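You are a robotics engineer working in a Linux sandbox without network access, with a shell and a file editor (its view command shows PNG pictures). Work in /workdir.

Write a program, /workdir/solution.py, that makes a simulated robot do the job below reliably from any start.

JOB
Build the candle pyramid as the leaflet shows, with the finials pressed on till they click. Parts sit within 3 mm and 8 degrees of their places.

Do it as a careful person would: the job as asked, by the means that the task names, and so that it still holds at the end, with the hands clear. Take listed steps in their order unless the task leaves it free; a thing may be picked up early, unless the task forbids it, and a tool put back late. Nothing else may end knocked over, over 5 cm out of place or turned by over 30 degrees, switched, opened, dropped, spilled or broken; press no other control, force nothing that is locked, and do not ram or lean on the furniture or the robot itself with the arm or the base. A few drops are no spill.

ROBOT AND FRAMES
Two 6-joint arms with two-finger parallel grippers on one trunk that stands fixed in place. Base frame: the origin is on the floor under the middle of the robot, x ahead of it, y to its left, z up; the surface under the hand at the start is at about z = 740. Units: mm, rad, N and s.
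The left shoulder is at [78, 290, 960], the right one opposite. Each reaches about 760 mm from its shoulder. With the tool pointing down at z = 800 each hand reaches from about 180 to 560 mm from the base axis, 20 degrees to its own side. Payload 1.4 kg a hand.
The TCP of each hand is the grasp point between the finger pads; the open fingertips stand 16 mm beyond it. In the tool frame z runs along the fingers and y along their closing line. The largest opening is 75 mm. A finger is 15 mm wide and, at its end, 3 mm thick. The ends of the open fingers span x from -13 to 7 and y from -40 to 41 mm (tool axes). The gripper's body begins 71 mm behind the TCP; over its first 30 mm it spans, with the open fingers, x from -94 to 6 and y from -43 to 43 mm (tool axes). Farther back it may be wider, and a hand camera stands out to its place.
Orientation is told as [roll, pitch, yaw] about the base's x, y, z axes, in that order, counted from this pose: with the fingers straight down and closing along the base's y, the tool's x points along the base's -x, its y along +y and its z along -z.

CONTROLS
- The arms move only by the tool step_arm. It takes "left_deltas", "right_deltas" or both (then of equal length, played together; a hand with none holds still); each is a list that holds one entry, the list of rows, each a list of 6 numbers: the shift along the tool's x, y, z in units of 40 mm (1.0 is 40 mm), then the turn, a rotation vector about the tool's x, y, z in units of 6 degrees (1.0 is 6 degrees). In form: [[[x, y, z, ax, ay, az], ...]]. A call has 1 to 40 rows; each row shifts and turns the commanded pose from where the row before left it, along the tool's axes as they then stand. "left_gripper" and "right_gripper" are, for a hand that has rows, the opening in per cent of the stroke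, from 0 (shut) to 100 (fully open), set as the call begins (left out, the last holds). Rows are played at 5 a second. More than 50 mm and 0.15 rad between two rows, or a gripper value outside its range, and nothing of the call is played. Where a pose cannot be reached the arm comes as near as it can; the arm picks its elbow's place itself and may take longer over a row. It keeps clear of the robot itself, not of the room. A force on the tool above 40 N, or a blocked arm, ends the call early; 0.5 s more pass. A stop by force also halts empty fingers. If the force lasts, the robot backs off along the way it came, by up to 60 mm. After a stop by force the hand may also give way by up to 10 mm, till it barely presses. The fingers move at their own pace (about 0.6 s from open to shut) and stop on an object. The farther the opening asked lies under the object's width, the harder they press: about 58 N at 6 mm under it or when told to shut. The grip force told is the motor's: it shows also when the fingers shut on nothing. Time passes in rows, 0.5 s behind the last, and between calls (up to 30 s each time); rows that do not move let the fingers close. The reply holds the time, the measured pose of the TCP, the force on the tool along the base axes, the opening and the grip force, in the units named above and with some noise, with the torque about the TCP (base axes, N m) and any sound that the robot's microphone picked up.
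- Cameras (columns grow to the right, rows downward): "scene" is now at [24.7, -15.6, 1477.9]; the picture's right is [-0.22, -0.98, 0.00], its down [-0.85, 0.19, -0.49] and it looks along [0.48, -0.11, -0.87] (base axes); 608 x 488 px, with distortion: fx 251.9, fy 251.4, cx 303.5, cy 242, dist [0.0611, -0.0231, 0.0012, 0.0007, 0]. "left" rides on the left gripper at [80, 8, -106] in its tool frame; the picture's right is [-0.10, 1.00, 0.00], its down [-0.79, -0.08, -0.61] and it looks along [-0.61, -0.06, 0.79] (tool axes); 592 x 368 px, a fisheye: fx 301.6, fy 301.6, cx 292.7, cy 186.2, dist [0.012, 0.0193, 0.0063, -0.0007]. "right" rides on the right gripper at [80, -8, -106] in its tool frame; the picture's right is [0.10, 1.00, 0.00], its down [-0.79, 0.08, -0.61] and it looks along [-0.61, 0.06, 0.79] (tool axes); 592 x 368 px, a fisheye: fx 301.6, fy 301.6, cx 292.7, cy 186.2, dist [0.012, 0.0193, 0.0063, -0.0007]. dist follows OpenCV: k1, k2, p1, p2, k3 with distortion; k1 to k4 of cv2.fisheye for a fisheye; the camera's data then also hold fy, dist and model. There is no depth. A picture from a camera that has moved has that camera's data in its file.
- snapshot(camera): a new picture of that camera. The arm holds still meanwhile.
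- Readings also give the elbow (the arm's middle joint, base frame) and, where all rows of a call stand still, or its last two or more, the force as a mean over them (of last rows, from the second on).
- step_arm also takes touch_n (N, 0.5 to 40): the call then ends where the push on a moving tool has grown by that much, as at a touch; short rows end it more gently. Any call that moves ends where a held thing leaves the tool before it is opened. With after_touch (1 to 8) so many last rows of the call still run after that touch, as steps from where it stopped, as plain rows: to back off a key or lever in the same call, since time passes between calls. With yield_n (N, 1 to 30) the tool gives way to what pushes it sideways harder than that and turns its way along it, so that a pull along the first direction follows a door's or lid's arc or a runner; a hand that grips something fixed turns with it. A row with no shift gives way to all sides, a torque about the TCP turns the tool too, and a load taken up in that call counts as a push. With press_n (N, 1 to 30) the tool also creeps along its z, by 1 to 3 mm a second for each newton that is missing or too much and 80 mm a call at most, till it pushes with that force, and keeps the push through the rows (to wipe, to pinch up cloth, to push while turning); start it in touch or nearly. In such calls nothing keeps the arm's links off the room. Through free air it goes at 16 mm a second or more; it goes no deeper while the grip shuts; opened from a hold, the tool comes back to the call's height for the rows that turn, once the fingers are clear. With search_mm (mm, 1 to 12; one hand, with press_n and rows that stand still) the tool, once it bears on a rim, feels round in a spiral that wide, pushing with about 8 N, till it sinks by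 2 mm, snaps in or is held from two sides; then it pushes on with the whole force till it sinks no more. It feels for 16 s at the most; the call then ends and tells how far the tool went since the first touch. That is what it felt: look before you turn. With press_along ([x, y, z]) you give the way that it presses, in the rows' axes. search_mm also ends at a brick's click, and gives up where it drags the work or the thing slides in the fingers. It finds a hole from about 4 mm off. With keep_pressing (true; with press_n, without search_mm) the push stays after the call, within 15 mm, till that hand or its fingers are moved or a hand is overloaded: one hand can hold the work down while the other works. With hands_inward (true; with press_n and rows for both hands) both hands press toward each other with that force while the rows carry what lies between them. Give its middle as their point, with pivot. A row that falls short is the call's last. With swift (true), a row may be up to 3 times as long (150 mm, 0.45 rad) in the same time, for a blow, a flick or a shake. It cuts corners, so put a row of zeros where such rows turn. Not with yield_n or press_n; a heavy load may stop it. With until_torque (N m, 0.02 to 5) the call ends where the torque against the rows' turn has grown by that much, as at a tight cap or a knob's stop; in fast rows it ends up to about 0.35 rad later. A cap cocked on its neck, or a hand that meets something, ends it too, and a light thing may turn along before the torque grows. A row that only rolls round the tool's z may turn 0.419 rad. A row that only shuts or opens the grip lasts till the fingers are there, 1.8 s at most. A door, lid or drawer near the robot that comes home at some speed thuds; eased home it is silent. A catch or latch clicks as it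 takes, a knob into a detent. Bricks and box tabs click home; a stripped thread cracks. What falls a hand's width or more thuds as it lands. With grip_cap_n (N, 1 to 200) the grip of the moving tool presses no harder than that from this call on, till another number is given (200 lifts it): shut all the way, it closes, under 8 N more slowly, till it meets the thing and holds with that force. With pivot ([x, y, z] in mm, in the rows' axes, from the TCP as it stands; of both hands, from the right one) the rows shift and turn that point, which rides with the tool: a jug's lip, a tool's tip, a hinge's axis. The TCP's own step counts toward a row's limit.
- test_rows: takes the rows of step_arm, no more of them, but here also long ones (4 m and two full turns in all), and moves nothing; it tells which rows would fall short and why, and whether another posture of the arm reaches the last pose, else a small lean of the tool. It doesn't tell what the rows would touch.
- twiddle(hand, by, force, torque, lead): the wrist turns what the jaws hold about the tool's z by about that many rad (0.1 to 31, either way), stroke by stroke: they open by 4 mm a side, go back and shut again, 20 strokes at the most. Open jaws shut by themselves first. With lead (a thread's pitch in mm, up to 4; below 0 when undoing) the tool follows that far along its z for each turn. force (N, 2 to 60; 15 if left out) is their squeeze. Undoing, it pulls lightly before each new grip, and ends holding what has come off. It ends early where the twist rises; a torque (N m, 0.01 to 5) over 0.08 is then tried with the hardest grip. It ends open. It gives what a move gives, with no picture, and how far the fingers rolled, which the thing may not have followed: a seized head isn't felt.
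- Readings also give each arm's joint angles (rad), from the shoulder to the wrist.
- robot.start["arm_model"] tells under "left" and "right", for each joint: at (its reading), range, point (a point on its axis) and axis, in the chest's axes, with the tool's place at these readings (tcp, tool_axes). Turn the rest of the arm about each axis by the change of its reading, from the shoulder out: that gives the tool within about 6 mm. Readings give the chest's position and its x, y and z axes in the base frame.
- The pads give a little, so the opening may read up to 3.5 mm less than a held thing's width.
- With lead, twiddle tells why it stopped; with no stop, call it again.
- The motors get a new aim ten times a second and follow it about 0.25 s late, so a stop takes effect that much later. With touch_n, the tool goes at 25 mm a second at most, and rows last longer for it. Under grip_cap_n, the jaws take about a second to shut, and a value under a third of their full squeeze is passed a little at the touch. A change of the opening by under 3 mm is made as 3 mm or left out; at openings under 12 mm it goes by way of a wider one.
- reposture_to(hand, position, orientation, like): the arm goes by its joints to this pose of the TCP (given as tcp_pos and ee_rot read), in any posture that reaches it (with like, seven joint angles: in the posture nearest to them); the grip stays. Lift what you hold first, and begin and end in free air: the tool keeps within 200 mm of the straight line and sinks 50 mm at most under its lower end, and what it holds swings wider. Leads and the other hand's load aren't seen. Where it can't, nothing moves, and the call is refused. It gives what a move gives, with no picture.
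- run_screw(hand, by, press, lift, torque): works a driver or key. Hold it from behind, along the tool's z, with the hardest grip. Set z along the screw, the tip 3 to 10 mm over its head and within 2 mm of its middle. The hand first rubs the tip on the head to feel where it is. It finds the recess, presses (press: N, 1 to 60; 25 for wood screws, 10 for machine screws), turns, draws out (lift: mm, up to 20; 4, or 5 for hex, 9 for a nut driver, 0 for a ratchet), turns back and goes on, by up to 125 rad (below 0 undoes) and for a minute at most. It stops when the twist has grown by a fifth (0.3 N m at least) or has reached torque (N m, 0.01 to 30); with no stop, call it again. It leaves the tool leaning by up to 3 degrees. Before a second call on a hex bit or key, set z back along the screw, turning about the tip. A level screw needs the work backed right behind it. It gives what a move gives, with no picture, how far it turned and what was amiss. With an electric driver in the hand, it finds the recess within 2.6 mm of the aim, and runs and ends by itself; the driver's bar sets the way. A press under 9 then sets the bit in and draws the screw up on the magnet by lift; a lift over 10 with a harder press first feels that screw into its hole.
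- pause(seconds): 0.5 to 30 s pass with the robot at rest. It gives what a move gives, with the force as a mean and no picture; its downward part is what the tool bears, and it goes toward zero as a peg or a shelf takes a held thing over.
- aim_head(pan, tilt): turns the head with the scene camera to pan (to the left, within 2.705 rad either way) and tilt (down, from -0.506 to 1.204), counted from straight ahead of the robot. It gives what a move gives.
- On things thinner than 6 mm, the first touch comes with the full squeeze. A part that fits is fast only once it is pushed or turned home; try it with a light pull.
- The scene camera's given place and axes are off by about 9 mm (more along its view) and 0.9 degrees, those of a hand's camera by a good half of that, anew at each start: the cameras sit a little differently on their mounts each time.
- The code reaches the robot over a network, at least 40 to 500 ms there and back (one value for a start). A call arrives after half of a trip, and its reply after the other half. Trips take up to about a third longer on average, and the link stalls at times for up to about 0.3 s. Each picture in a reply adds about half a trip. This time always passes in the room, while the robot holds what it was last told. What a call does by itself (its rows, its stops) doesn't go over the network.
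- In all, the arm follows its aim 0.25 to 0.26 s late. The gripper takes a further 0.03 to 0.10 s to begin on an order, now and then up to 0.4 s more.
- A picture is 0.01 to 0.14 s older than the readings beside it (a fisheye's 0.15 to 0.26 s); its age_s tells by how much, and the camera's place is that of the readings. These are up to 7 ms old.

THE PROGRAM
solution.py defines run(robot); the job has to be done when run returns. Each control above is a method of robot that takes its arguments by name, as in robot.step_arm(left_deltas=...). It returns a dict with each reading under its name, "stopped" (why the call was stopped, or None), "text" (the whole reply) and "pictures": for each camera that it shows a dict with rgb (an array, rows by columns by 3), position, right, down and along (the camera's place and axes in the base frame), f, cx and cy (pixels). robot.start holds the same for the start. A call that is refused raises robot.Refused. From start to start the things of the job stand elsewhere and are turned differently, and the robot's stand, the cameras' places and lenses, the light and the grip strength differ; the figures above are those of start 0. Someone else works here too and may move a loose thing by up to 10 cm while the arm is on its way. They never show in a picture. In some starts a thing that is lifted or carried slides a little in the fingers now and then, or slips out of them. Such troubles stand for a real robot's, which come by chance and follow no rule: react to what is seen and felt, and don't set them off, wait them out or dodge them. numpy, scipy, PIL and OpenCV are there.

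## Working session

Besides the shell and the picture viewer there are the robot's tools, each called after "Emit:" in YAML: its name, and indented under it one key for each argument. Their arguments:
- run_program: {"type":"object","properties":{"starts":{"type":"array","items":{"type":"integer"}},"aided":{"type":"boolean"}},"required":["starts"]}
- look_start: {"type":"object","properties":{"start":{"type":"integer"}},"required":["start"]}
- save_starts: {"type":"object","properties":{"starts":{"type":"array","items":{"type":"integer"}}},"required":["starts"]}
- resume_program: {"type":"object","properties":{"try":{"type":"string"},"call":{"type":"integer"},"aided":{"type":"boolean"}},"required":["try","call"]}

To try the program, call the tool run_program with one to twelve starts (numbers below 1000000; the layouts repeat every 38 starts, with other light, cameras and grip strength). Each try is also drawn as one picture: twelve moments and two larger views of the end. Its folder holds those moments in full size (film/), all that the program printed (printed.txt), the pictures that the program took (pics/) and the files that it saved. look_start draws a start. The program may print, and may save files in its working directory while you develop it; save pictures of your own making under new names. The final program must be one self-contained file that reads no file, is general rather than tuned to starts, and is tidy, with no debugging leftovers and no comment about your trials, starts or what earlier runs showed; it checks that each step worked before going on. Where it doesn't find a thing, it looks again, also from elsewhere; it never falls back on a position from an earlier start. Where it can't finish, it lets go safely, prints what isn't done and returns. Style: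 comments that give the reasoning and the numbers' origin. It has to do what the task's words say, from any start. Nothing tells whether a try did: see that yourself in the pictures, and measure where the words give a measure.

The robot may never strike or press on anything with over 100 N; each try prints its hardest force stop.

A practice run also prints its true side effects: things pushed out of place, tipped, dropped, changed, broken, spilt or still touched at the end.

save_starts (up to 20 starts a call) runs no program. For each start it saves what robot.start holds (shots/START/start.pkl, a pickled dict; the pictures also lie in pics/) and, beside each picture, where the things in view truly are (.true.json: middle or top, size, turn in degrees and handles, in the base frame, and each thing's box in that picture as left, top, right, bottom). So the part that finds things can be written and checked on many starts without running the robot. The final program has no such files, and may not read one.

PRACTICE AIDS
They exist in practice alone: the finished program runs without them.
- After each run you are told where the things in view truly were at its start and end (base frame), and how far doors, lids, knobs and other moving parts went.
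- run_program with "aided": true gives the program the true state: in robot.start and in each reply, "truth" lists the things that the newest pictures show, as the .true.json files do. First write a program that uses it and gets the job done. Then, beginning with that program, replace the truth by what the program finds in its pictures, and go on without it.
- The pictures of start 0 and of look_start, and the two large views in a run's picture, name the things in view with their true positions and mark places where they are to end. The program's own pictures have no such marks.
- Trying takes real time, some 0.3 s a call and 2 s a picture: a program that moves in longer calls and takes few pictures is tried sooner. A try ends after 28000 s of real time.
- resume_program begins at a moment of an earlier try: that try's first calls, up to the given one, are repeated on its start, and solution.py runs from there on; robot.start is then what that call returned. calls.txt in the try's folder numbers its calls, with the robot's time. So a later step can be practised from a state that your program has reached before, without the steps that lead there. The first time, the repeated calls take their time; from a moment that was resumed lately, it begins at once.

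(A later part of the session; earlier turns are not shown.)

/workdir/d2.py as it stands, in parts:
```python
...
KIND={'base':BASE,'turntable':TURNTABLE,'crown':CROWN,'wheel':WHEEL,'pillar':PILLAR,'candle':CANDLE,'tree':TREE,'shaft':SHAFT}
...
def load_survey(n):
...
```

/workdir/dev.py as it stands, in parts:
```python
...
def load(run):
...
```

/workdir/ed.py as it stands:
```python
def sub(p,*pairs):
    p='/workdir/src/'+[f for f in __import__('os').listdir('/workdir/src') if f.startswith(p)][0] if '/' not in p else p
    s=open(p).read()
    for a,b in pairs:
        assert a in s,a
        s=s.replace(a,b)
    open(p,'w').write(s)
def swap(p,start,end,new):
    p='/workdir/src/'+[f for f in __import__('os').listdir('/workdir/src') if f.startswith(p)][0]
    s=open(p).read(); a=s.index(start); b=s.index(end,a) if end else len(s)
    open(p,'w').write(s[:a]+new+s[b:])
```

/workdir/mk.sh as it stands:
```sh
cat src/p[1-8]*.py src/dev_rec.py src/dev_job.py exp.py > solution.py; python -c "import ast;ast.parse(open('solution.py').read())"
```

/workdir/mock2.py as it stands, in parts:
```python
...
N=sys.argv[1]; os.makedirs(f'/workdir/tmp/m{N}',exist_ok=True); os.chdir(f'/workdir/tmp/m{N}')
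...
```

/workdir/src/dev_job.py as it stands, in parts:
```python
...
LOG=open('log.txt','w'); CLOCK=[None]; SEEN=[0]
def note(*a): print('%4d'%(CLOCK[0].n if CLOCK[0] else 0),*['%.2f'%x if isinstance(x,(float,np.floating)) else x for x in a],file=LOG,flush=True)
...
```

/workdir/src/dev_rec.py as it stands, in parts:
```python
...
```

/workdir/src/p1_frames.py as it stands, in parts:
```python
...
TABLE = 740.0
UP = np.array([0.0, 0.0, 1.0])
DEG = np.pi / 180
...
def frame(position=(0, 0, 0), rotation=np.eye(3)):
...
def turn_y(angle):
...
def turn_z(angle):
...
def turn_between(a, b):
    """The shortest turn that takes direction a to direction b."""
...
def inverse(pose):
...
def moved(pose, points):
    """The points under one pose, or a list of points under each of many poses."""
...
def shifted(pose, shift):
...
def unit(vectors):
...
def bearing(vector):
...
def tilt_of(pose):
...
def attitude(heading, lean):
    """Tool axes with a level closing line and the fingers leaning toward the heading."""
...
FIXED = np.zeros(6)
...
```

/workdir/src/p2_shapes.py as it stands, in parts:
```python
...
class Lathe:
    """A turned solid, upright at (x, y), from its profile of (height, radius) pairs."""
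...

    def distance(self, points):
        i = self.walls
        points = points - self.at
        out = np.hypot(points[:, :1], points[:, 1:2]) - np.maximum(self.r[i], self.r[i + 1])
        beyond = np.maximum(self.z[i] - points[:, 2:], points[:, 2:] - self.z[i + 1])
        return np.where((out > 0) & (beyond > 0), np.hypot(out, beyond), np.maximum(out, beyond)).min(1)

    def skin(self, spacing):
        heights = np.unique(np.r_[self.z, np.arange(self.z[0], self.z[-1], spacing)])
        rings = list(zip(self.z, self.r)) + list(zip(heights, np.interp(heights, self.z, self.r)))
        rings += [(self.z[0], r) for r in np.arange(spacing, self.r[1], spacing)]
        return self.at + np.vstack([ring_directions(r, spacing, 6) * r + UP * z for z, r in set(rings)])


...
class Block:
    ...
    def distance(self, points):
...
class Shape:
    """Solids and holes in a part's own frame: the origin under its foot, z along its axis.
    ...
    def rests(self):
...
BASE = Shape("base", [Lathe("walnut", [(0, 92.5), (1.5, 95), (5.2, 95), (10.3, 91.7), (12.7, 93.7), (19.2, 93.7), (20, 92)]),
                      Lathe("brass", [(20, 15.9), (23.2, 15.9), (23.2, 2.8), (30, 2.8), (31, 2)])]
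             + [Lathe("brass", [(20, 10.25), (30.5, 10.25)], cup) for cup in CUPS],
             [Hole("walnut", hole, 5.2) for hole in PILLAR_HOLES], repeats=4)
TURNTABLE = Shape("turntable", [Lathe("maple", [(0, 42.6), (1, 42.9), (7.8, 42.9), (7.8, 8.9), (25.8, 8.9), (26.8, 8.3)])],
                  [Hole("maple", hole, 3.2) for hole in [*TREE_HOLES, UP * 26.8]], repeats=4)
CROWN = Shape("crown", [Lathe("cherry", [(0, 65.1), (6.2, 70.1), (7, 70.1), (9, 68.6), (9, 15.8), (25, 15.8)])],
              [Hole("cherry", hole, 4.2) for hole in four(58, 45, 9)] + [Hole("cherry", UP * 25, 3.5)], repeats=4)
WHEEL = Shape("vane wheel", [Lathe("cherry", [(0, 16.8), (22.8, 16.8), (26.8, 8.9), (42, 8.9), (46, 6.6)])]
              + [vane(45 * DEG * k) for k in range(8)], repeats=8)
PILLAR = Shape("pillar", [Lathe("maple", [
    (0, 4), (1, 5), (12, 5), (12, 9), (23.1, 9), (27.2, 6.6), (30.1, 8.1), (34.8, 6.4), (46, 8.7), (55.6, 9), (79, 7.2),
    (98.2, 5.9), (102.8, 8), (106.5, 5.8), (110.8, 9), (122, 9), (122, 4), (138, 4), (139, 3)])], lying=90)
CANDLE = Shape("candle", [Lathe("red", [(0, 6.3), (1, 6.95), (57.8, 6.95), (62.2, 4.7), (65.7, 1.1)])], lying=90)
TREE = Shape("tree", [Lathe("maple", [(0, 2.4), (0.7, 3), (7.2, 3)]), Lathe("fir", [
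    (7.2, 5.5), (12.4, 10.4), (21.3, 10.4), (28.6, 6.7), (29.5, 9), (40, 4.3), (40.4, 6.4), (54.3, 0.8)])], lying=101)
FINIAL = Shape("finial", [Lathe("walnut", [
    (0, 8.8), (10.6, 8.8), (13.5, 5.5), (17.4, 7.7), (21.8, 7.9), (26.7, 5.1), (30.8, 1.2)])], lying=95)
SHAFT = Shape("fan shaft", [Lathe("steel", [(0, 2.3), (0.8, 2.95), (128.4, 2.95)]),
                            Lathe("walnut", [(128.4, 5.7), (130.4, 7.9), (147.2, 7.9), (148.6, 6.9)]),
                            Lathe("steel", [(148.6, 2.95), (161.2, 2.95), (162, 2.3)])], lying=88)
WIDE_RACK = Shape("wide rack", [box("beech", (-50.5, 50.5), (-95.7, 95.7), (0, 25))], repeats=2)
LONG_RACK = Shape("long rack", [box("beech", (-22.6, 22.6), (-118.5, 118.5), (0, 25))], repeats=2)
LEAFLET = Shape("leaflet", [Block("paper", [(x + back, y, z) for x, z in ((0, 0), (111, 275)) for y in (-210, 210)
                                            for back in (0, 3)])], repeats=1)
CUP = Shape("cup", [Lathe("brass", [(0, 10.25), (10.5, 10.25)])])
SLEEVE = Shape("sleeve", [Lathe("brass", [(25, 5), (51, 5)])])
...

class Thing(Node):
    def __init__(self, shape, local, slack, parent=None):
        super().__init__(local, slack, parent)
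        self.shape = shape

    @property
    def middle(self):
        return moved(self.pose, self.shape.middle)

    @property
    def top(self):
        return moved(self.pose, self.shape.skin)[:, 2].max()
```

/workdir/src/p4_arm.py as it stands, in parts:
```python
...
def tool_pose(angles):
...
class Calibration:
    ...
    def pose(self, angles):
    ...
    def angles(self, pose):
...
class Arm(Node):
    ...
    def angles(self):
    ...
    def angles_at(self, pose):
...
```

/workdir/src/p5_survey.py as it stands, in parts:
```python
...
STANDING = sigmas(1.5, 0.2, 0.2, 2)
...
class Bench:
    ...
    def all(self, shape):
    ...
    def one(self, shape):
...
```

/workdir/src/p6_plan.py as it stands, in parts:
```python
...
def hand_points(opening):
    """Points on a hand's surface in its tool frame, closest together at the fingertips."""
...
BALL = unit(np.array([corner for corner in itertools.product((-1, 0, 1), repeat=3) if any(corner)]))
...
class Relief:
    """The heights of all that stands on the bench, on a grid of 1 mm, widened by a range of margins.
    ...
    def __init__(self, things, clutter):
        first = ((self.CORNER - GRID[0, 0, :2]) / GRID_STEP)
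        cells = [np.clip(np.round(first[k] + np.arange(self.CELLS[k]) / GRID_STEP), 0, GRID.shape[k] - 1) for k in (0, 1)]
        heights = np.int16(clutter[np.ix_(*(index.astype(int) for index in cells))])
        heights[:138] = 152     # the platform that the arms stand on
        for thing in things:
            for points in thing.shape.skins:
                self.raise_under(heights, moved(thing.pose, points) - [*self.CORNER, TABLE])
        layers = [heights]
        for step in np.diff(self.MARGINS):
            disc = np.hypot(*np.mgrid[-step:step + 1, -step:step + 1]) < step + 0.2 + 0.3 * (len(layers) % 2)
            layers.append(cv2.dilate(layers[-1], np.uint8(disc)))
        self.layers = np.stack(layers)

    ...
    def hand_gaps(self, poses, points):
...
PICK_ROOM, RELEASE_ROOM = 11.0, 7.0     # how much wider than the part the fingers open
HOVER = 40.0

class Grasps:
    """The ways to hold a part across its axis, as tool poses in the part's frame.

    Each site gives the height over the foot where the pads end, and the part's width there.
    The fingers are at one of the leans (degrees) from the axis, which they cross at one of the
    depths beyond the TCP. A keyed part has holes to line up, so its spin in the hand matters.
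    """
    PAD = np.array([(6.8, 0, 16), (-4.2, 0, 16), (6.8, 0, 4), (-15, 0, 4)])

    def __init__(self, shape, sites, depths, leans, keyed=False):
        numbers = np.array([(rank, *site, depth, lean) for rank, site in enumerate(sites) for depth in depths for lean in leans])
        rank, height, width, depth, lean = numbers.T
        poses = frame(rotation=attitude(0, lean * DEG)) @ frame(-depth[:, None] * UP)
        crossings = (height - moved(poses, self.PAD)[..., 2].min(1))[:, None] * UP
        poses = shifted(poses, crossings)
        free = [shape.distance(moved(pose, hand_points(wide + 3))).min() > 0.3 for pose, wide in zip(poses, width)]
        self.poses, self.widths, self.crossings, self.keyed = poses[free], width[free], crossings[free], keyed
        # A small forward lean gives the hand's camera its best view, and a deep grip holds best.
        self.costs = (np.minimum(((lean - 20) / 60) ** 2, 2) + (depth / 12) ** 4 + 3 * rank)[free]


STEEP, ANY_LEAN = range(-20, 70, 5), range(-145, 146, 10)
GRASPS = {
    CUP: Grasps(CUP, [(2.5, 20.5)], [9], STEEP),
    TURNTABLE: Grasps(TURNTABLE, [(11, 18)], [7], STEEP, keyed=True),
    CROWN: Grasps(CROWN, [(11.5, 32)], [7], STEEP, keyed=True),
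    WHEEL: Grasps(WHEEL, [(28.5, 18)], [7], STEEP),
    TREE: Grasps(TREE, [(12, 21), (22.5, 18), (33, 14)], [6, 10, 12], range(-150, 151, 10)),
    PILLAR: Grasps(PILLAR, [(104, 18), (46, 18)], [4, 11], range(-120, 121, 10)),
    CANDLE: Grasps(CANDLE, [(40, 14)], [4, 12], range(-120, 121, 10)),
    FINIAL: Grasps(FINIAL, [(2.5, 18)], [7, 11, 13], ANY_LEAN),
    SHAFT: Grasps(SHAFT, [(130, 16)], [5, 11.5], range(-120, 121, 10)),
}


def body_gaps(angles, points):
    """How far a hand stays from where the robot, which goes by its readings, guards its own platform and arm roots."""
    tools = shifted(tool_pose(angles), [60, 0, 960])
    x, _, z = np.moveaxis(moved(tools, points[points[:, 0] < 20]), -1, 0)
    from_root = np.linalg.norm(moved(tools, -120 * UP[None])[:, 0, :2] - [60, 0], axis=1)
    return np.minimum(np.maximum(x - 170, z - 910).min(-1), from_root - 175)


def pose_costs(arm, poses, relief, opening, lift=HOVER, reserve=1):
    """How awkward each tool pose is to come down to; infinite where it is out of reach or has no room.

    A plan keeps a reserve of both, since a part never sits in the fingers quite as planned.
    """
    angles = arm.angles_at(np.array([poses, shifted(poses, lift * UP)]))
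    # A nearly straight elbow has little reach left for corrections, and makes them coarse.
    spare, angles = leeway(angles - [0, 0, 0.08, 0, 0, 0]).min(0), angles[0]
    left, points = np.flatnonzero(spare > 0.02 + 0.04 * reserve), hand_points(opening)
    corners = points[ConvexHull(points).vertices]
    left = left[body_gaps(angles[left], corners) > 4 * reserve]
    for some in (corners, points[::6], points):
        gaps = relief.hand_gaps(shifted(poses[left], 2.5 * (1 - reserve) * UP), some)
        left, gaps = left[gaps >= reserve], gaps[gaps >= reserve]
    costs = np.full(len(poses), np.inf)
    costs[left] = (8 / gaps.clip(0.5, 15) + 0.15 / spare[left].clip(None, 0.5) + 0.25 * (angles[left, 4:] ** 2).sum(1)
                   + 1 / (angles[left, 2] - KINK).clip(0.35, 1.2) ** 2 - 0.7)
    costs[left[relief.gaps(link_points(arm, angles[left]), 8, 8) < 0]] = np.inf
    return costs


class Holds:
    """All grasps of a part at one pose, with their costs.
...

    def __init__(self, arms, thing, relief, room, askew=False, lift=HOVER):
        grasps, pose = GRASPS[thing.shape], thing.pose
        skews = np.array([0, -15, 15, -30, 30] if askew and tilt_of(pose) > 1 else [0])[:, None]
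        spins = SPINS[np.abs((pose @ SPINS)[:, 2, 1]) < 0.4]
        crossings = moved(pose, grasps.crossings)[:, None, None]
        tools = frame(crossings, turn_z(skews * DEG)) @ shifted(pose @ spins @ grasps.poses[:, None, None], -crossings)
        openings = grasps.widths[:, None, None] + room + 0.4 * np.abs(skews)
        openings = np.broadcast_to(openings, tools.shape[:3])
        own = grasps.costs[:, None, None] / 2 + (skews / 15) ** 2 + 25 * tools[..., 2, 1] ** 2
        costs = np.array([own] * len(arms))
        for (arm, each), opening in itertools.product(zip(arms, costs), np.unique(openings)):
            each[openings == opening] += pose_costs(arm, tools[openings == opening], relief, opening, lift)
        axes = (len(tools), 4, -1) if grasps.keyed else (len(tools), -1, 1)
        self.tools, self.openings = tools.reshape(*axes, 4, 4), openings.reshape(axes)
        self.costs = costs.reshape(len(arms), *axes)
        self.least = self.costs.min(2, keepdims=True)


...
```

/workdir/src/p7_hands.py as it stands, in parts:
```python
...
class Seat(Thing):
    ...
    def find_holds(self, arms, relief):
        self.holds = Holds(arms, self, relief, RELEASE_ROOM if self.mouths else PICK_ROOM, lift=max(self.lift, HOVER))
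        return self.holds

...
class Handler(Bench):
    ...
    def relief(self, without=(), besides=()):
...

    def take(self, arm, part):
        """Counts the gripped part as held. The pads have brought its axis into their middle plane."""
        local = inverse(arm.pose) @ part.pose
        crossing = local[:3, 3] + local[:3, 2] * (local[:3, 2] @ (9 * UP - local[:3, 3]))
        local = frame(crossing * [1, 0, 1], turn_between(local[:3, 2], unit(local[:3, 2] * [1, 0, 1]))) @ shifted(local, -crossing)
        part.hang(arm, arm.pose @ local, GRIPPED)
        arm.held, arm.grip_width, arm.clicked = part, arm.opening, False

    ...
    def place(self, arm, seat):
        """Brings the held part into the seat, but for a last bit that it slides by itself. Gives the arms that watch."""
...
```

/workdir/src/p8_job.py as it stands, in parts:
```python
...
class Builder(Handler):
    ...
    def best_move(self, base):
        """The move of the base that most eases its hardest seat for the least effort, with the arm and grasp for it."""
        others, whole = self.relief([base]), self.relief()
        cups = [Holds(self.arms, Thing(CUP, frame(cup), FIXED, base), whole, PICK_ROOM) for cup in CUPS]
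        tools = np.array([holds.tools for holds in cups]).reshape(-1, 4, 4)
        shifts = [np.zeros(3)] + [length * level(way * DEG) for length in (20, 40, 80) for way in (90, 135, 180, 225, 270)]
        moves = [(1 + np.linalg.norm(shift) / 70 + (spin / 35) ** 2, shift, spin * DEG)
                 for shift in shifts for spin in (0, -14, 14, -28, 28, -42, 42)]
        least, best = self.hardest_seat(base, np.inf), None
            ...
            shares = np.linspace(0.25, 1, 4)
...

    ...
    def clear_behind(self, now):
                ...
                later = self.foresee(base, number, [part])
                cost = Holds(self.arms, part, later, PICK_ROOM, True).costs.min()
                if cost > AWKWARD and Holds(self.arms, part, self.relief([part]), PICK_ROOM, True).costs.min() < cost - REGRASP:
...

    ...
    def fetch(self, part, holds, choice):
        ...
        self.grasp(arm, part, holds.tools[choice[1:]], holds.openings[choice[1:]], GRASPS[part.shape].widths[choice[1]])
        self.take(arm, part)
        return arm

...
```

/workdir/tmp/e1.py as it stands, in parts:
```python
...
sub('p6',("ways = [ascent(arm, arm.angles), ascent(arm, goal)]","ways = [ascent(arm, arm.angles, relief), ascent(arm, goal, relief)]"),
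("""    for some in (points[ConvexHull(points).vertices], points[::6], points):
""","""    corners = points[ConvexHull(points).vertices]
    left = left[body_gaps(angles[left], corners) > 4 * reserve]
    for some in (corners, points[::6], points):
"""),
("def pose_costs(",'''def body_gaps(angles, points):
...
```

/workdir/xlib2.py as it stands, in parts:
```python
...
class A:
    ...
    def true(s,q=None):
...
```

View /workdir/tmp/a.png

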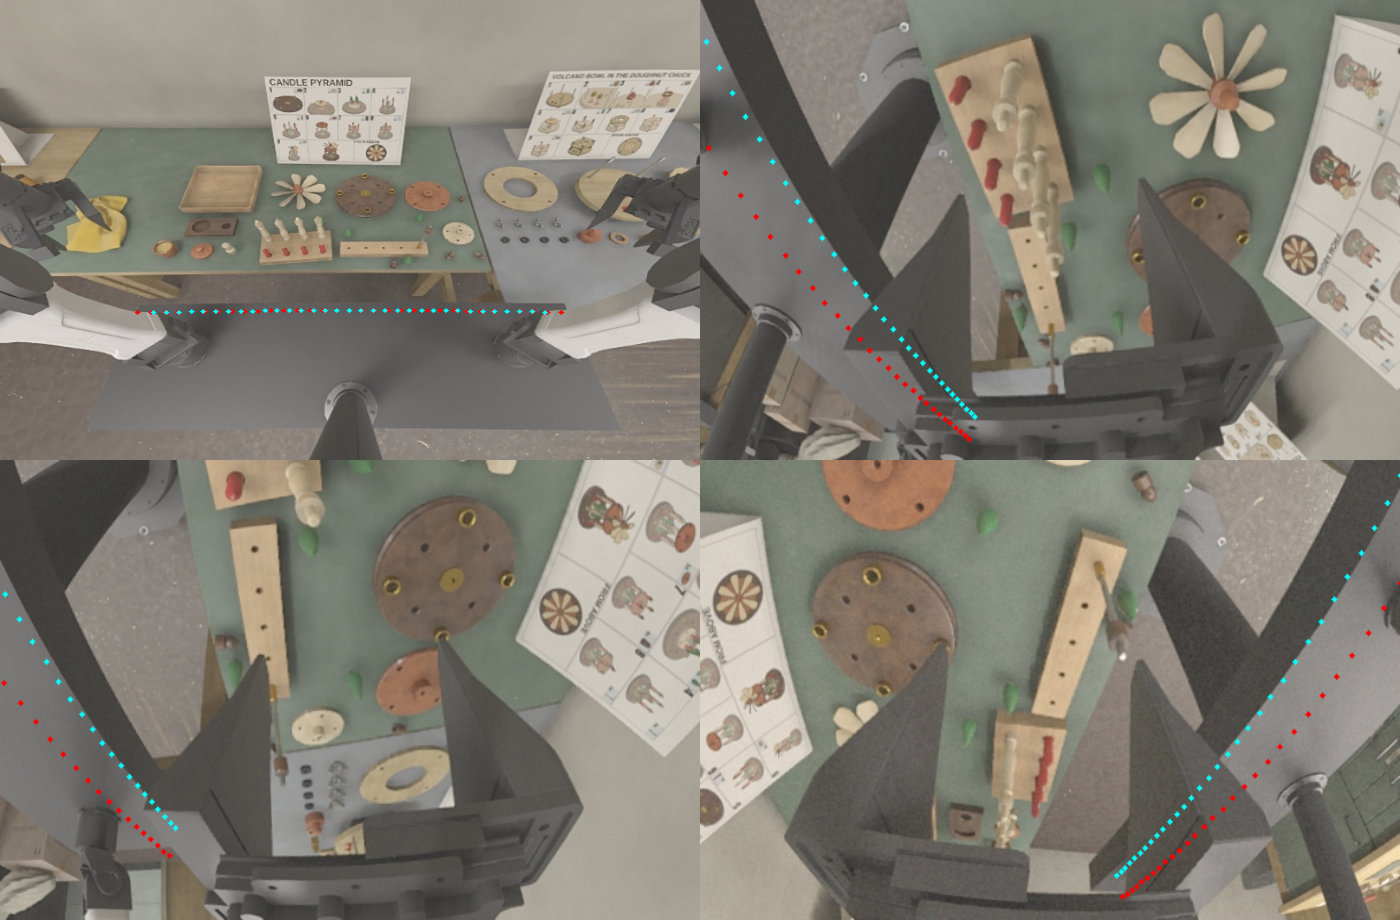

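```bash
cd /workdir && cat > tmp/e4.py <<'EOF'
import sys; sys.path.insert(0,'/workdir')
from ed import *
swap('p6','def body_gaps','def pose_costs','''def body_gaps(arm, angles, points):
    """How far a hand stays from the robot's body as the readings have it, since the robot refuses to go nearer."""
    points = np.r_[points, 18 * BALL + 10 * UP]     # it keeps the fingertips farther off than the rest
    x, y, z = np.moveaxis(moved(shifted(tool_pose(angles), [60, 300 * arm.side, 960]), points), -1, 0)
    plate = np.maximum(x - PLATE_FRONT, z - PLATE_TOP - 15)
    pedestal = np.maximum(np.hypot(x - 60, np.abs(y) - 300) - PEDESTAL.radius, z - TABLE - PEDESTAL.height)
    return np.minimum(plate, pedestal).min(-1)


''')
sub('p6',("""    corners = points[ConvexHull(points).vertices]
    left = left[body_gaps(angles[left], corners) > 4 * reserve]
    for some in (corners, points[::6], points):
        gaps = relief.hand_gaps(shifted(poses[left], 2.5 * (1 - reserve) * UP), some)
""","""    for some in (points[ConvexHull(points).vertices], points[::6], points):
        gaps = relief.hand_gaps(shifted(poses[left], 2.5 * (1 - reserve) * UP), some)
        if (poses[left, 0, 3] < 380).any():
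            gaps = np.minimum(gaps, (body_gaps(arm, angles[left], some) - 6) / 2)   # an aim leads by some 10 mm
"""),
("""        heights[:138] = 152     # the platform that the arms stand on
        for thing in things:
""","""        heights[:PLATE_FRONT] = PLATE_TOP - TABLE
        for thing in things + [Thing(PEDESTAL, frame([60, y, TABLE]), FIXED) for y in (-300, 300)]:
"""))
sub('p2',("\n\nclass Thing(Node):","""# The robot's own plate, and the pedestal on it that an arm stands on.
PLATE_FRONT, PLATE_TOP = 151, 850
PEDESTAL = Shape("pedestal", [Lathe("hand", [(0, 62), (245, 62)])])


class Thing(Node):"""))
EOF
python tmp/e4.py; bash mk.sh; cat > mall.sh <<'EOF'
# mall.sh N...
cd /workdir; printf '%s\n' "$@" | xargs -P2 -I{} sh -c 'python mock2.py {} >/dev/null 2>&1'
for n in "$@"; do echo -n "== $n: "; grep "base move" tmp/m$n/log.txt | tail -1 | awk '{$1="";print}' | tr -d '\n'; grep -E "^ *[0-9]+ .*(FETCH|TROUBLE|DONE|CLEAR|station)|^[A-Za-z]*Error" tmp/m$n/log.txt | sed -E 's/^ *[0-9]+ +//; s/FETCH (..)[a-z ]*for \[[^]]*\] cost ([0-9inf]*).*/\1\2/; s/deliver station.*/S/; s/ +/ /g' | tr '\n' ' '; grep CHECKP tmp/m$n/log.txt | tail -1 | grep -o "cpu=.*"; done
EOF
bash mall.sh 3 5 1 2 7 11 13 16 18 22 25 28 31 35
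```

```text
== 3: CLEAR finial [304.45 -41.39 748.45] inf S tu1 tr1 tr2 tr2 trinf TROUBLE no part for this step can be got at RuntimeError: stop cpu=13
== 5: CLEAR finial [571.08 57.8 748.43] inf S tu1 tr1 tr4 tr11 tr8 pi1 pi1 pi1 pi1 ca2 ca2 TROUBLE the arms are in each other's way RuntimeError: stop cpu=25
== 1:  base move [0. 0. 0.] 42.00 2.01 4.22tu2 tr2 tr3 tr3 trinf TROUBLE no part for this step can be got at RuntimeError: stop cpu=22
== 2:  base move [0. 0. 0.] -42.00 3.76 4.35tu2 tr3 tr3 tr2 trinf TROUBLE no part for this step can be got at RuntimeError: stop cpu=11
== 7:  base move [-14.14 -14.14 0. ] 42.00 4.35 4.86tu2 tr4 tr3 tr2 tr4 pi2 pi2 pi2 pi1 ca6 ca4 ca1 ca1 cr2 fi4 fi4 fi6 fi14 S fi4 fa2 va4 DONE cpu=38
== 11:  base move [-40. 0. 0.] 42.00 1.88 4.30tu1 tr2 tr4 tr4 trinf TROUBLE no part for this step can be got at RuntimeError: stop cpu=24
== 13:  base move [-28.28 -28.28 0. ] 28.00 3.39 4.18tu2 tr3 tr3 tr6 trinf TROUBLE no part for this step can be got at RuntimeError: stop cpu=17
== 16:  base move [-20. 0. 0.] -28.00 2.27 4.15tu1 tr3 tr4 tr21 S tr6 trinf TROUBLE no part for this step can be got at RuntimeError: stop cpu=20
== 18: tu1 tr1 tr3 tr7 tr6 pi1 pi1 pi1 TROUBLE the arms are in each other's way RuntimeError: stop cpu=18
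== 22: tu1 tr1 tr2 tr12 trinf TROUBLE no part for this step can be got at RuntimeError: stop cpu=11
== 25:  base move [-20. 0. 0.] 42.00 2.57 4.67tu2 tr2 tr4 tr2 tr3 pi2 pi1 pi2 pi1 ca3 ca3 ca1 ca2 cr3 fi9 fi5 fi8 fi9 fa2 va2 DONE cpu=41
== 28:  base move [-28.28 -28.28 0. ] 28.00 2.25 4.16tu1 tr2 tr6 tr19 S tr9 tr25 S tr9 pi1 pi1 pi1 pi1 ca3 ca2 ca1 ca1 cr1 fi3 fi6 fi6 fi10 fa1 va2 DONE cpu=48
== 31:  base move [0. 0. 0.] -42.00 3.60 4.35tu2 tr3 tr3 tr2 tr3 pi2 pi1 pi2 pi2 ca7 ca5 ca2 ca2 cr2 fi4 fi5 fi8 fi10 S fi4 fa2 va3 DONE cpu=37
== 35:  base move [-28.28 28.28 0. ] 42.00 2.66 4.61tu2 tr2 tr4 tr3 tr2 pi2 pi1 pi1 pi1 ca3 ca4 ca1 ca2 cr2 fi5 fi4 fi5 fi16 S fi4 fa2 va2 DONE cpu=47
```

```bash
cd /workdir && cat > mock_more.py <<'EOF'
def trouble_hook(b):
    r=b.relief(); h=r.layers[0][100:900,200:1200]; im=cv2.applyColorMap(np.uint8(np.clip(np.sqrt(h.clip(0))*17,0,255)),cv2.COLORMAP_TURBO)[::-1,::-1].copy()
    for t in b.things:
        if t.parent is None and t.shape in GRASPS:
            c=Holds(b.arms,t,b.relief([t]),PICK_ROOM,True).costs.min()
            if c>20:
                c0=Holds(b.arms,t,Relief([],b.clutter*0),PICK_ROOM,True).costs.min()
                note('HARD',t.shape.name,t.middle.round(),t.pose[:3,2].round(1),c,c0); cv2.circle(im,(int(500-t.middle[1]),int(900-t.middle[0])),30,(255,255,255),2)
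    cv2.putText(im,N,(10,60),0,2,(255,255,255),3); cv2.imwrite('map.png',im); traceback.print_exc(file=LOG); raise RuntimeError('stop')
EOF
bash mall.sh 3 1 2 11 13 16 22 18 >/dev/null; for n in 3 1 2 11 13 16 22 18; do echo $n $(grep HARD tmp/m$n/log.txt | cut -c10-); done; grep -B12 "each other" tmp/m18/log.txt | grep -E "^  File" | awk '{print $NF}' | tr '\n' ' '; python - <<'EOF'
import cv2,numpy as np
I=[cv2.resize(cv2.imread(f'/workdir/tmp/m{n}/map.png'),(450,360),interpolation=cv2.INTER_AREA) for n in (3,1,2,11,13,16,22,18)]
cv2.imwrite('/workdir/tmp/a.png',np.vstack([np.hstack(I[:4]),np.hstack(I[4:])]))
EOF
```

```text
3 tree [ 189. -190. 767.] [ 0. -0. 1.] inf 1.59 finial [ 189. -112. 749.] [-0.4 -0.9 -0.1] inf 3.88
1 tree [677. -15. 767.] [ 0. -0. 1.] inf 5.34
2 finial [ 719. -150. 748.] [-1. 0.1 -0.1] inf 7.14
11 tree [719. 42. 767.] [-0. 0. 1.] inf inf finial [742. -67. 748.] [-0.4 0.9 -0.1] inf inf
13
16
22 tree [214. 90. 767.] [0. 0. 1.] inf 1.28 finial [191. 199. 749.] [-0.7 -0.7 -0.1] inf 3.24 finial [200. -33. 748.] [ 1. 0.1 -0.1] inf 1.86
18
deliver finish park travel 
```

View /workdir/tmp/a.png

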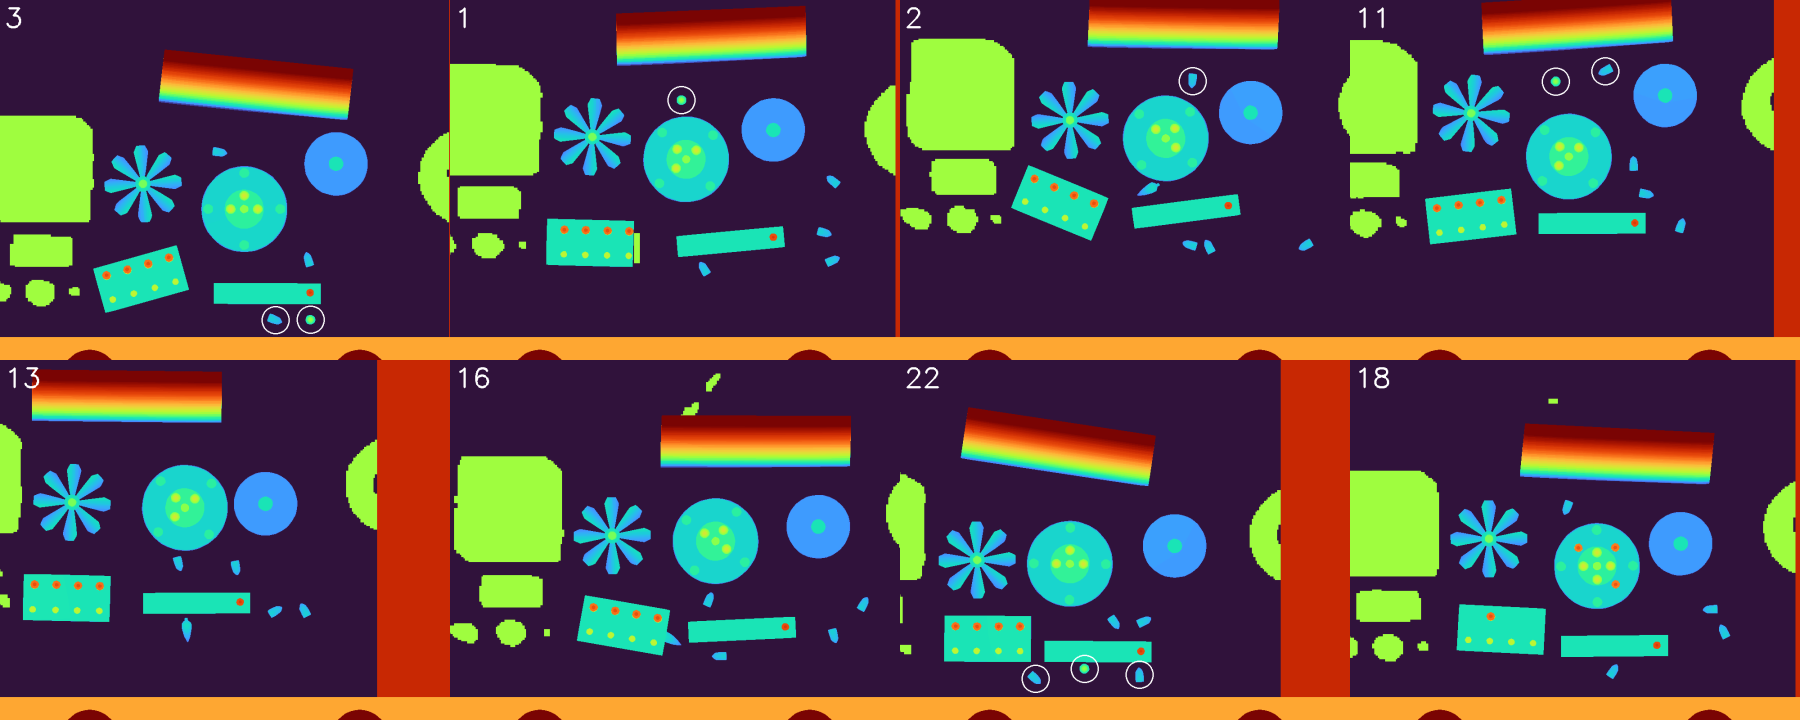

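```bash
cd /workdir && cat > synth.py <<'EOF'
from d2 import *
import mock
SV=[0,1,2,3,5,7,11,13,16,18,22,25,28,31,35]
def layout(s,seed=0):
    rng=np.random.default_rng(s+100*seed); b=load_survey(SV[rng.integers(15)]); th={}
    for c in ['scene','left','right']:
        for t in json.load(open(f'/workdir/shots/{s}/pics/000_{c}.true.json'))['things']: th[(t['name'],tuple(t['centre']))]=t
    b.things=[]; spots=[]
    for (n,c),t in th.items():
        k=KIND[n.split()[-1]]; c=np.array(c)-[4,0,0]
        if k is TREE: spots.append(np.array([c[0],c[1],TABLE])); continue
        b.things.append(Thing(k,frame([c[0],c[1],TABLE+{CANDLE:4,PILLAR:13,SHAFT:4}.get(k,0)],turn_z(t['yaw']*DEG)),STANDING))
    p=b.all(PILLAR); R=p[0].pose[:3,:3]@turn_z(90*DEG); c=np.mean([x.place for x in p],0)-27*R[:,0]; b.things.append(Thing(WIDE_RACK,frame([*c[:2],TABLE],R),STANDING))
    for p in b.all(SHAFT): R=p.pose[:3,:3]@turn_z(90*DEG); c=p.place+94.5*R[:,1]; b.things+=[Thing(LONG_RACK,frame([*c[:2],TABLE],R),STANDING),Thing(SLEEVE,frame([*p.place[:2],TABLE]),STANDING)]
    bx=b.one(BASE).place; b.things.append(Thing(LEAFLET,frame([max(bx[0]+175,max(x[0] for x in spots)+45),bx[1],TABLE]),STANDING)); b.clutter=b.clutter*0
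    return b,spots,rng
def test(s):
    b,spots,rng=layout(s); r=b.relief(); out=[]
    for p in spots:
        for k,rest in((TREE,0),(FINIAL,1),(FINIAL,1),(FINIAL,1)):
            a=rng.uniform(0,6.28); t=Thing(k,frame(p,turn_z(a))@k.rests()[rest],FIXED)
            if rest and r.gaps(moved(t.pose,k.skin),below=-1.)<0: continue
            out.append((s,k.name,p[:2].round(),round(a/DEG),PICK(b,t,r)))
    return out
PICK=lambda b,t,r:Holds(b.arms,t,r,PICK_ROOM,True).costs.min()
if __name__=='__main__':
    from multiprocessing import Pool
    t0=time.time(); O=sum(Pool(2).map(test,range(38)),[])
    for k in('tree','finial'):
        c=np.array([o[-1] for o in O if o[1]==k]); print(k,len(c),'inf',np.isinf(c).sum(),'>12',(c>12).sum(),'t=%.0f'%(time.time()-t0))
        print('  ','; '.join('%d %d,%d%s'%(o[0],*o[2],'/%d'%o[3]*(k=='finial')) for o in O if o[1]==k and np.isinf(o[-1])))
EOF
python synth.py; cat > tmp/e5.py <<'EOF'
import sys; sys.path.insert(0,'/workdir')
from ed import *
swap('p2','''    def distance(self, points):
        i = self.walls''','    def skin','''    def distance(self, points):
        x, y, z = (points - self.at).T
        out, up = np.hypot(x, y)[:, None] - self.r[:-1], z[:, None] - self.z[:-1]
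        share = np.clip((out * self.flare + up * self.rise) / (self.flare ** 2 + self.rise ** 2), 0, 1)
        inside = np.hypot(x, y) < np.interp(z, self.z, self.r, 0, 0)
        return np.hypot(out - share * self.flare, up - share * self.rise).min(1) * (1 - 2 * inside)

''')
EOF
python -c "
from d2 import *
print([(k.name,len(g.poses),np.unique(g.widths)) for k,g in GRASPS.items()])"; python tmp/e5.py; python -c "
from d2 import *
print([(k.name,len(g.poses),np.unique(g.widths)) for k,g in GRASPS.items()])"; python synth.py
```

```text
[('cup', 18, array([20.5])), ('turntable', 18, array([18])), ('crown', 18, array([32.])), ('vane wheel', 18, array([18.])), ('tree', 116, array([18., 21.])), ('pillar', 97, array([18])), ('candle', 50, array([14])), ('finial', 90, array([18.])), ('fan shaft', 50, array([16.]))]
[('cup', 18, array([20.5])), ('turntable', 18, array([18])), ('crown', 18, array([32.])), ('vane wheel', 18, array([18.])), ('tree', 253, array([14., 18., 21.])), ('pillar', 97, array([18])), ('candle', 50, array([14])), ('finial', 90, array([18.])), ('fan shaft', 50, array([16.]))]multiprocessing.pool.RemoteTraceback: 
"""
Traceback (most recent call last):
  File "/workdir/synth.py", line 18, in test
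    b,spots,rng=layout(s); r=b.relief(); out=[]
                ~~~~~~^^^
  File "/workdir/synth.py", line 5, in layout
    rng=np.random.default_rng(s+100*seed); b=load_survey(SV[rng.integers(15)]); th={}
                                             ~~~~~~~~~~~^^^^^^^^^^^^^^^^^^^^^^
  File "/workdir/d2.py", line 61, in load_survey
    for a,(c,m) in zip(b.arms,d['cal']): a.calibration=Calibration(a.side,c); a.mount=m; a.drop_trim()
                                                       ~~~~~~~~~~~^^^^^^^^^^
  File "/workdir/src/p4_arm.py", line 79, in __init__
    self.zeros, sag, play, root, seat = np.split(numbers * self.SIZES, [6, 10, 13, 16])
                                                 ~~~~~~~~^~~~~~~~~~~~
ValueError: operands could not be broadcast together with shapes (25,) (22,) 
"""

The above exception was the direct cause of the following exception:

Traceback (most recent call last):
  File "/workdir/synth.py", line 28, in <module>
    t0=time.time(); O=sum(Pool(2).map(test,range(38)),[])
                          ~~~~~~~~~~~^^^^^^^^^^^^^^^^
ValueError: operands could not be broadcast together with shapes (25,) (22,) 
multiprocessing.pool.RemoteTraceback: 
"""
Traceback (most recent call last):
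  File "/workdir/synth.py", line 18, in test
    b,spots,rng=layout(s); r=b.relief(); out=[]
                ~~~~~~^^^
  File "/workdir/synth.py", line 5, in layout
    rng=np.random.default_rng(s+100*seed); b=load_survey(SV[rng.integers(15)]); th={}
                                             ~~~~~~~~~~~^^^^^^^^^^^^^^^^^^^^^^
  File "/workdir/d2.py", line 61, in load_survey
    for a,(c,m) in zip(b.arms,d['cal']): a.calibration=Calibration(a.side,c); a.mount=m; a.drop_trim()
                                                       ~~~~~~~~~~~^^^^^^^^^^
  File "/workdir/src/p4_arm.py", line 79, in __init__
    self.zeros, sag, play, root, seat = np.split(numbers * self.SIZES, [6, 10, 13, 16])
                                                 ~~~~~~~~^~~~~~~~~~~~
ValueError: operands could not be broadcast together with shapes (25,) (22,) 
"""

The above exception was the direct cause of the following exception:

Traceback (most recent call last):
  File "/workdir/synth.py", line 28, in <module>
    t0=time.time(); O=sum(Pool(2).map(test,range(38)),[])
                          ~~~~~~~~~~~^^^^^^^^^^^^^^^^
ValueError: operands could not be broadcast together with shapes (25,) (22,) 
```

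```bash
cd /workdir && sed -i 's/a.calibration=Calibration(a.side,c); a.mount=m/a.calibration=Calibration(a.side,c if len(c)==22 else np.r_[c[:10],0,0,0,c[16:]]); a.mount=m/' d2.py && python synth.py 2>&1 | tail -5
```

```text
tree 152 inf 2 >12 2 t=17
   1 679,-15; 11 719,39
finial 426 inf 62 >12 66 t=17
   1 679,-15/52; 1 679,-15/341; 1 679,-15/112; 3 197,-186/141; 3 197,-186/186; 3 197,-186/155; 4 251,300/351; 4 266,-24/289; 4 266,-24/63; 4 266,-24/314; 5 212,63/147; 5 212,63/16; 5 212,63/18; 5 215,129/323; 5 215,129/304; 6 626,-22/298; 6 626,-22/283; 7 370,-150/295; 7 370,-150/287; 8 317,-89/87; 8 317,-89/93; 8 317,-89/66; 10 199,185/298; 10 199,185/54; 10 199,185/185; 10 295,-118/298; 10 295,-118/52; 11 719,39/25; 11 719,39/47; 11 719,39/341; 14 340,69/269; 14 340,69/233; 17 289,20/132; 17 201,18/217; 17 201,18/30; 17 293,-109/299; 18 216,-216/208; 18 216,-216/171; 19 297,162/257; 20 200,47/44; 20 216,-57/97; 20 216,-57/109; 22 204,7/306; 22 204,7/301; 22 216,90/78; 22 216,90/287; 27 204,-12/145; 27 204,-12/65; 28 253,109/12; 28 253,109/18; 28 267,-5/64; 29 263,-32/95; 29 277,-126/354; 30 211,-35/33; 30 211,-35/213; 30 211,-35/282; 30 294,64/117; 32 270,-51/299; 33 299,115/272; 33 299,115/73; 34 292,79/87; 34 218,-89/312
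```

```bash
cd /workdir && cat > tmp/e6.py <<'EOF'
import sys; sys.path.insert(0,'/workdir')
from ed import *
swap('p6','class Grasps','def body_gaps','''class Grasps:
    """The ways to hold a part across its axis, as tool poses in the part's frame.

    Each site gives the height over the foot where the pads end, and the part's width there.
    The fingers are at one of the leans (degrees) from the axis, which they cross at one of the
    depths beyond the TCP. A keyed part has holes to line up, so its spin in the hand matters.
    """
    PAD = np.array([(6.8, 0, 16), (-4.2, 0, 16), (6.8, 0, 4), (-15, 0, 4)])

    def __init__(self, shape, sites, depths, leans, keyed=False, by_ends=False):
        rows = []
        for (rank, (height, width)), depth, lean in itertools.product(enumerate(sites), depths, leans):
            pose = frame(rotation=attitude(0, lean * DEG)) @ frame(-depth * UP)
            crossing = (height - moved(pose, self.PAD)[:, 2].min()) * UP
            if shape.distance(moved(shifted(pose, crossing), hand_points(width + 3))).min() > 0.3:
                # A small forward lean gives the hand's camera its best view, and a deep grip holds best.
                rows.append((shifted(pose, crossing), crossing, width, min(((lean - 20) / 60) ** 2, 2) + (depth / 12) ** 4 + 3 * rank))
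        for side, depth, lean in itertools.product((-90, 90), (11.5, 13), range(30, 151, 30)) if by_ends else ():
            # Between foot and tip, to get a lying part out from where its sides cannot be reached.
            pose = frame(shape.middle, turn_z((lean + 90) * DEG) @ turn_y(-90 * DEG) @ turn_z(side * DEG)) @ frame([-1.3, 0, -depth])
            rows.append((pose, shape.middle, shape.height, 5 + (depth / 12) ** 4))
        self.poses, self.crossings, self.widths, self.costs = map(np.array, zip(*rows))
        self.keyed = keyed


STEEP, ANY_LEAN = range(-20, 70, 5), range(-120, 121, 10)
GRASPS = {
    CUP: Grasps(CUP, [(2.5, 20.5)], [9], STEEP),
    TURNTABLE: Grasps(TURNTABLE, [(11, 18)], [7], STEEP, keyed=True),
    CROWN: Grasps(CROWN, [(11.5, 32)], [7], STEEP, keyed=True),
    WHEEL: Grasps(WHEEL, [(28.5, 18)], [7], STEEP),
    TREE: Grasps(TREE, [(12, 21), (24, 18), (35, 13)], [6, 10, 12], [*range(-150, -20, 15), *STEEP, *range(70, 151, 10)]),
    PILLAR: Grasps(PILLAR, [(104, 18), (46, 18)], [4, 11], ANY_LEAN),
    CANDLE: Grasps(CANDLE, [(40, 14)], [4, 12], ANY_LEAN),
    FINIAL: Grasps(FINIAL, [(2.5, 18)], [7, 11, 13], range(-145, 146, 10), by_ends=True),
    SHAFT: Grasps(SHAFT, [(130, 16)], [5, 11.5], ANY_LEAN),
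}


''')
sub('p6',("""        skews = np.array([0, -15, 15, -30, 30] if askew and tilt_of(pose) > 1 else [0])[:, None]
""","""        choices = [(0, room)] + [(0, 6)] * picking + [(k * 15, room + abs(k) * 6) for k in (-1, 1, -2, 2) if picking and tilt_of(pose) > 1]
        skews, rooms = np.array(choices).T[..., None]
"""),
("""        openings = grasps.widths[:, None, None] + room + 0.4 * np.abs(skews)
        openings = np.broadcast_to(openings, tools.shape[:3])
        own = grasps.costs[:, None, None] / 2 + (skews / 15) ** 2 + 25 * tools[..., 2, 1] ** 2
""","""        widths = grasps.widths[:, None, None]
        openings = np.broadcast_to(widths + rooms, tools.shape[:3])
        own = grasps.costs[:, None, None] / 2 + (skews * widths / 270) ** 2 + 3 * (rooms < room) + 25 * tools[..., 2, 1] ** 2
"""),
("def __init__(self, arms, thing, relief, room, askew=False, lift=HOVER):","def __init__(self, arms, thing, relief, room=PICK_ROOM, lift=HOVER, picking=True):"))
sub('p7',("lift=max(self.lift, HOVER))","max(self.lift, HOVER), False)"),
("def take(self, arm, part):","def take(self, arm, part, crossing):"),
("""The pads have brought its axis into their middle plane.""","""The pads have turned it straight about the point between them."""),
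("""        crossing = local[:3, 3] + local[:3, 2] * (local[:3, 2] @ (9 * UP - local[:3, 3]))
        local = frame(crossing * [1, 0, 1], turn_between(local[:3, 2], unit(local[:3, 2] * [1, 0, 1]))) @ shifted(local, -crossing)
""","""        crossing, axis = moved(local, crossing), local[:3, 2]
        straight = unit(axis * ([0, 1, 0] if abs(axis[1]) > 0.75 else [1, 0, 1]))
        local = frame(crossing * [1, 0, 1], turn_between(axis, straight)) @ shifted(local, -crossing)
"""))
sub('p8',(", PICK_ROOM, True)",")"),("whole, PICK_ROOM)","whole, picking=False)"),("self.take(arm, part)","self.take(arm, part, GRASPS[part.shape].crossings[choice[1]])"))
EOF
python tmp/e6.py; sed -i 's/,PICK_ROOM,True)/)/g' synth.py mock_more.py; python synth.py 2>&1 | tail -5
```

```text
tree 152 inf 1 >12 1 t=43
   11 719,39
finial 426 inf 44 >12 51 t=43
   1 679,-15/52; 1 679,-15/341; 1 679,-15/112; 3 197,-186/141; 3 197,-186/186; 3 197,-186/155; 4 266,-24/314; 5 212,63/147; 5 212,63/16; 5 212,63/18; 5 215,129/323; 5 215,129/304; 6 626,-22/298; 6 626,-22/283; 7 370,-150/295; 7 370,-150/287; 10 199,185/298; 10 199,185/54; 10 199,185/185; 10 295,-118/298; 11 719,39/25; 11 719,39/47; 11 719,39/341; 17 289,20/132; 17 201,18/217; 17 201,18/30; 18 216,-216/208; 18 216,-216/171; 20 200,47/44; 20 216,-57/97; 20 216,-57/109; 22 204,7/306; 22 204,7/301; 22 216,90/78; 22 216,90/287; 27 204,-12/145; 27 204,-12/65; 28 253,109/12; 28 253,109/18; 30 211,-35/33; 30 211,-35/213; 30 211,-35/282; 32 270,-51/299; 34 218,-89/312
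```

```bash
cd /workdir && python - <<'EOF' 2>&1 | tail -20
from synth import *
np.set_printoptions(precision=0,suppress=True,linewidth=200)
for n in SV:
    b=load_survey(n); t=[t for t in json.load(open(f'/workdir/shots/{n}/pics/000_scene.true.json'))['things'] if 'base' in t['name']][0]['centre']
    o=[]
    for a in b.arms:
        q=a.angles_at(frame([200,0,757],attitude(-a.side*1.5,0))); o+=[a.calibration.root-[60,300*a.side,960], tool_pose(q)[:3,3]+[60,300*a.side,960]-[200,0,757]]
    print(n,(b.one(BASE).place-t)[:2],*o)
EOF
```

```text
0 [-4.  1.] [-1.  0. -5.] [ 0.  1. -3.] [ 3.  0. -5.] [-3.  2. -2.]
1 [-6.  0.] [-2.  4.  3.] [ 6. -5. -5.] [ 3. -4.  2.] [ 3. 12. -5.]
2 [-3. -1.] [0. 4. 3.] [ 3. -1. -4.] [ 1. -4.  2.] [ 4.  8. -4.]
3 [-10.  -3.] [4. 5. 3.] [  8. -11.  -2.] [-3. -6.  7.] [ 7. 11. -5.]
5 [-2.  5.] [6. 3. 3.] [ -5. -10.  -5.] [-5. -3. -0.] [11. -4. -2.]
7 [-16.   4.] [ 6.  2. -6.] [ -3. -18.  -0.] [-6. -2. -1.] [13.  8. -4.]
11 [-5.  3.] [4. 1. 0.] [ -2. -11.  -5.] [-3. -0.  4.] [ 3.  0. -6.]
13 [1. 4.] [6. 4. 1.] [-6. -6. -4.] [-6. -4.  2.] [ 9. -8. -2.]
16 [-14.   4.] [ 6.  2. -4.] [  3. -19.  -1.] [-5. -2.  8.] [13. 10. -6.]
18 [5. 4.] [ 3. -1.  2.] [-7.  1. -3.] [-3.  1.  2.] [  1. -12.  -2.]
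22 [-6. -2.] [-1.  3.  4.] [ 7. -7. -5.] [ 2. -2.  4.] [ 3. 15. -5.]
25 [-13.  -0.] [-3. -2.  3.] [ 3. -5. -5.] [ 4.  2. -5.] [ 1. 11. -3.]
28 [-7. -3.] [-11.  -1.  -1.] [ 8. 12. -2.] [12.  1. -3.] [-9. 18. -2.]
31 [2. 6.] [ 7.  0. -3.] [-7. -6. -4.] [-5. -1.  1.] [  2. -13.  -3.]
35 [-15.   6.] [ 5. -0. -5.] [ -2. -20.  -2.] [-5. -0.  0.] [ 9.  3. -4.]
```

```bash
cd /workdir && cat > t12.py <<'EOF'
from synth import *
import d2
np.set_printoptions(precision=1,suppress=True,linewidth=200)
cases="3 197,-186/141; 3 197,-186/186; 4 266,-24/314; 5 212,63/147; 5 212,63/16; 5 215,129/304; 7 370,-150/295; 10 199,185/298; 10 199,185/54; 10 199,185/185; 17 201,18/217; 18 216,-216/208; 20 200,47/44; 20 216,-57/97; 22 204,7/306; 22 216,90/78; 27 204,-12/65; 28 253,109/12; 30 211,-35/33; 34 218,-89/312"
for c in cases.split('; '):
    s,r=c.split(); p,a=r.split('/'); p=[*map(float,p.split(',')),TABLE]; b,_,_=layout(int(s)); rel=b.relief()
    t=Thing(FINIAL,frame(p,turn_z(float(a)*DEG))@FINIAL.rests()[1],FIXED)
    near=min(b.things,key=lambda o:o.shape.distance(moved(inverse(o.pose)@t.pose,FINIAL.skin)).min())
    print(c,near.shape.name,'%.0f'%near.shape.distance(moved(inverse(near.pose),t.middle[None]))[0],'%.1f'%Holds(b.arms,t,b.relief([near])).costs.min(),end=' | ')
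print()
for n in SV:
    b=load_survey(n)
    for t in b.all(FINIAL):
        d,near=min(((o.shape.distance(moved(inverse(o.pose),t.middle[None]))[0],o) for o in b.things if o is not t),key=lambda x:x[0])
        c=Holds(b.arms,t,b.relief([t])).costs.min()
        if d<32 or t.middle[0]<235 or c>8: print(n,t.middle[:2].round(),round(bearing(t.pose[:3,2])/DEG),near.shape.name,round(d),'%.1f'%c,end=' | ')
EOF
python t12.py
```

```text
3 197,-186/141 long rack 34 inf | 3 197,-186/186 long rack 34 inf | 4 266,-24/314 long rack 15 3.8 | 5 212,63/147 long rack 19 4.1 | 5 212,63/16 long rack 19 1.9 | 5 215,129/304 long rack 16 1.8 | 7 370,-150/295 long rack 11 2.5 | 10 199,185/298 wide rack 32 5.4 | 10 199,185/54 wide rack 32 inf | 10 199,185/185 wide rack 32 inf | 17 201,18/217 long rack 30 6.0 | 18 216,-216/208 long rack 15 5.3 | 20 200,47/44 long rack 31 inf | 20 216,-57/97 long rack 15 3.1 | 22 204,7/306 long rack 27 8.0 | 22 216,90/78 long rack 15 3.0 | 27 204,-12/65 long rack 27 3.2 | 28 253,109/12 wide rack 28 4.3 | 30 211,-35/33 long rack 20 3.9 | 34 218,-89/312 long rack 13 4.6 | 
0 [ 305. -116.] -15 tree 26 4.9 | 1 [303. -64.] 31 long rack 31 2.4 | 2 [ 719. -150.] 174 base 45 inf | 2 [ 356. -144.] 73 tree 27 2.4 | 2 [ 352. -186.] 27 finial 27 3.0 | 3 [ 189. -112.] -112 long rack 36 inf | 11 [742. -67.] 117 leaflet 52 inf | 16 [ 286. -354.] -165 tree 20 6.7 | 18 [209. -86.] -33 long rack 32 8.6 | 22 [191. 199.] -132 wide rack 37 8.2 | 22 [200. -33.] 4 long rack 28 inf | 31 [ 365. -189.] 20 long rack 24 3.7 | 
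```

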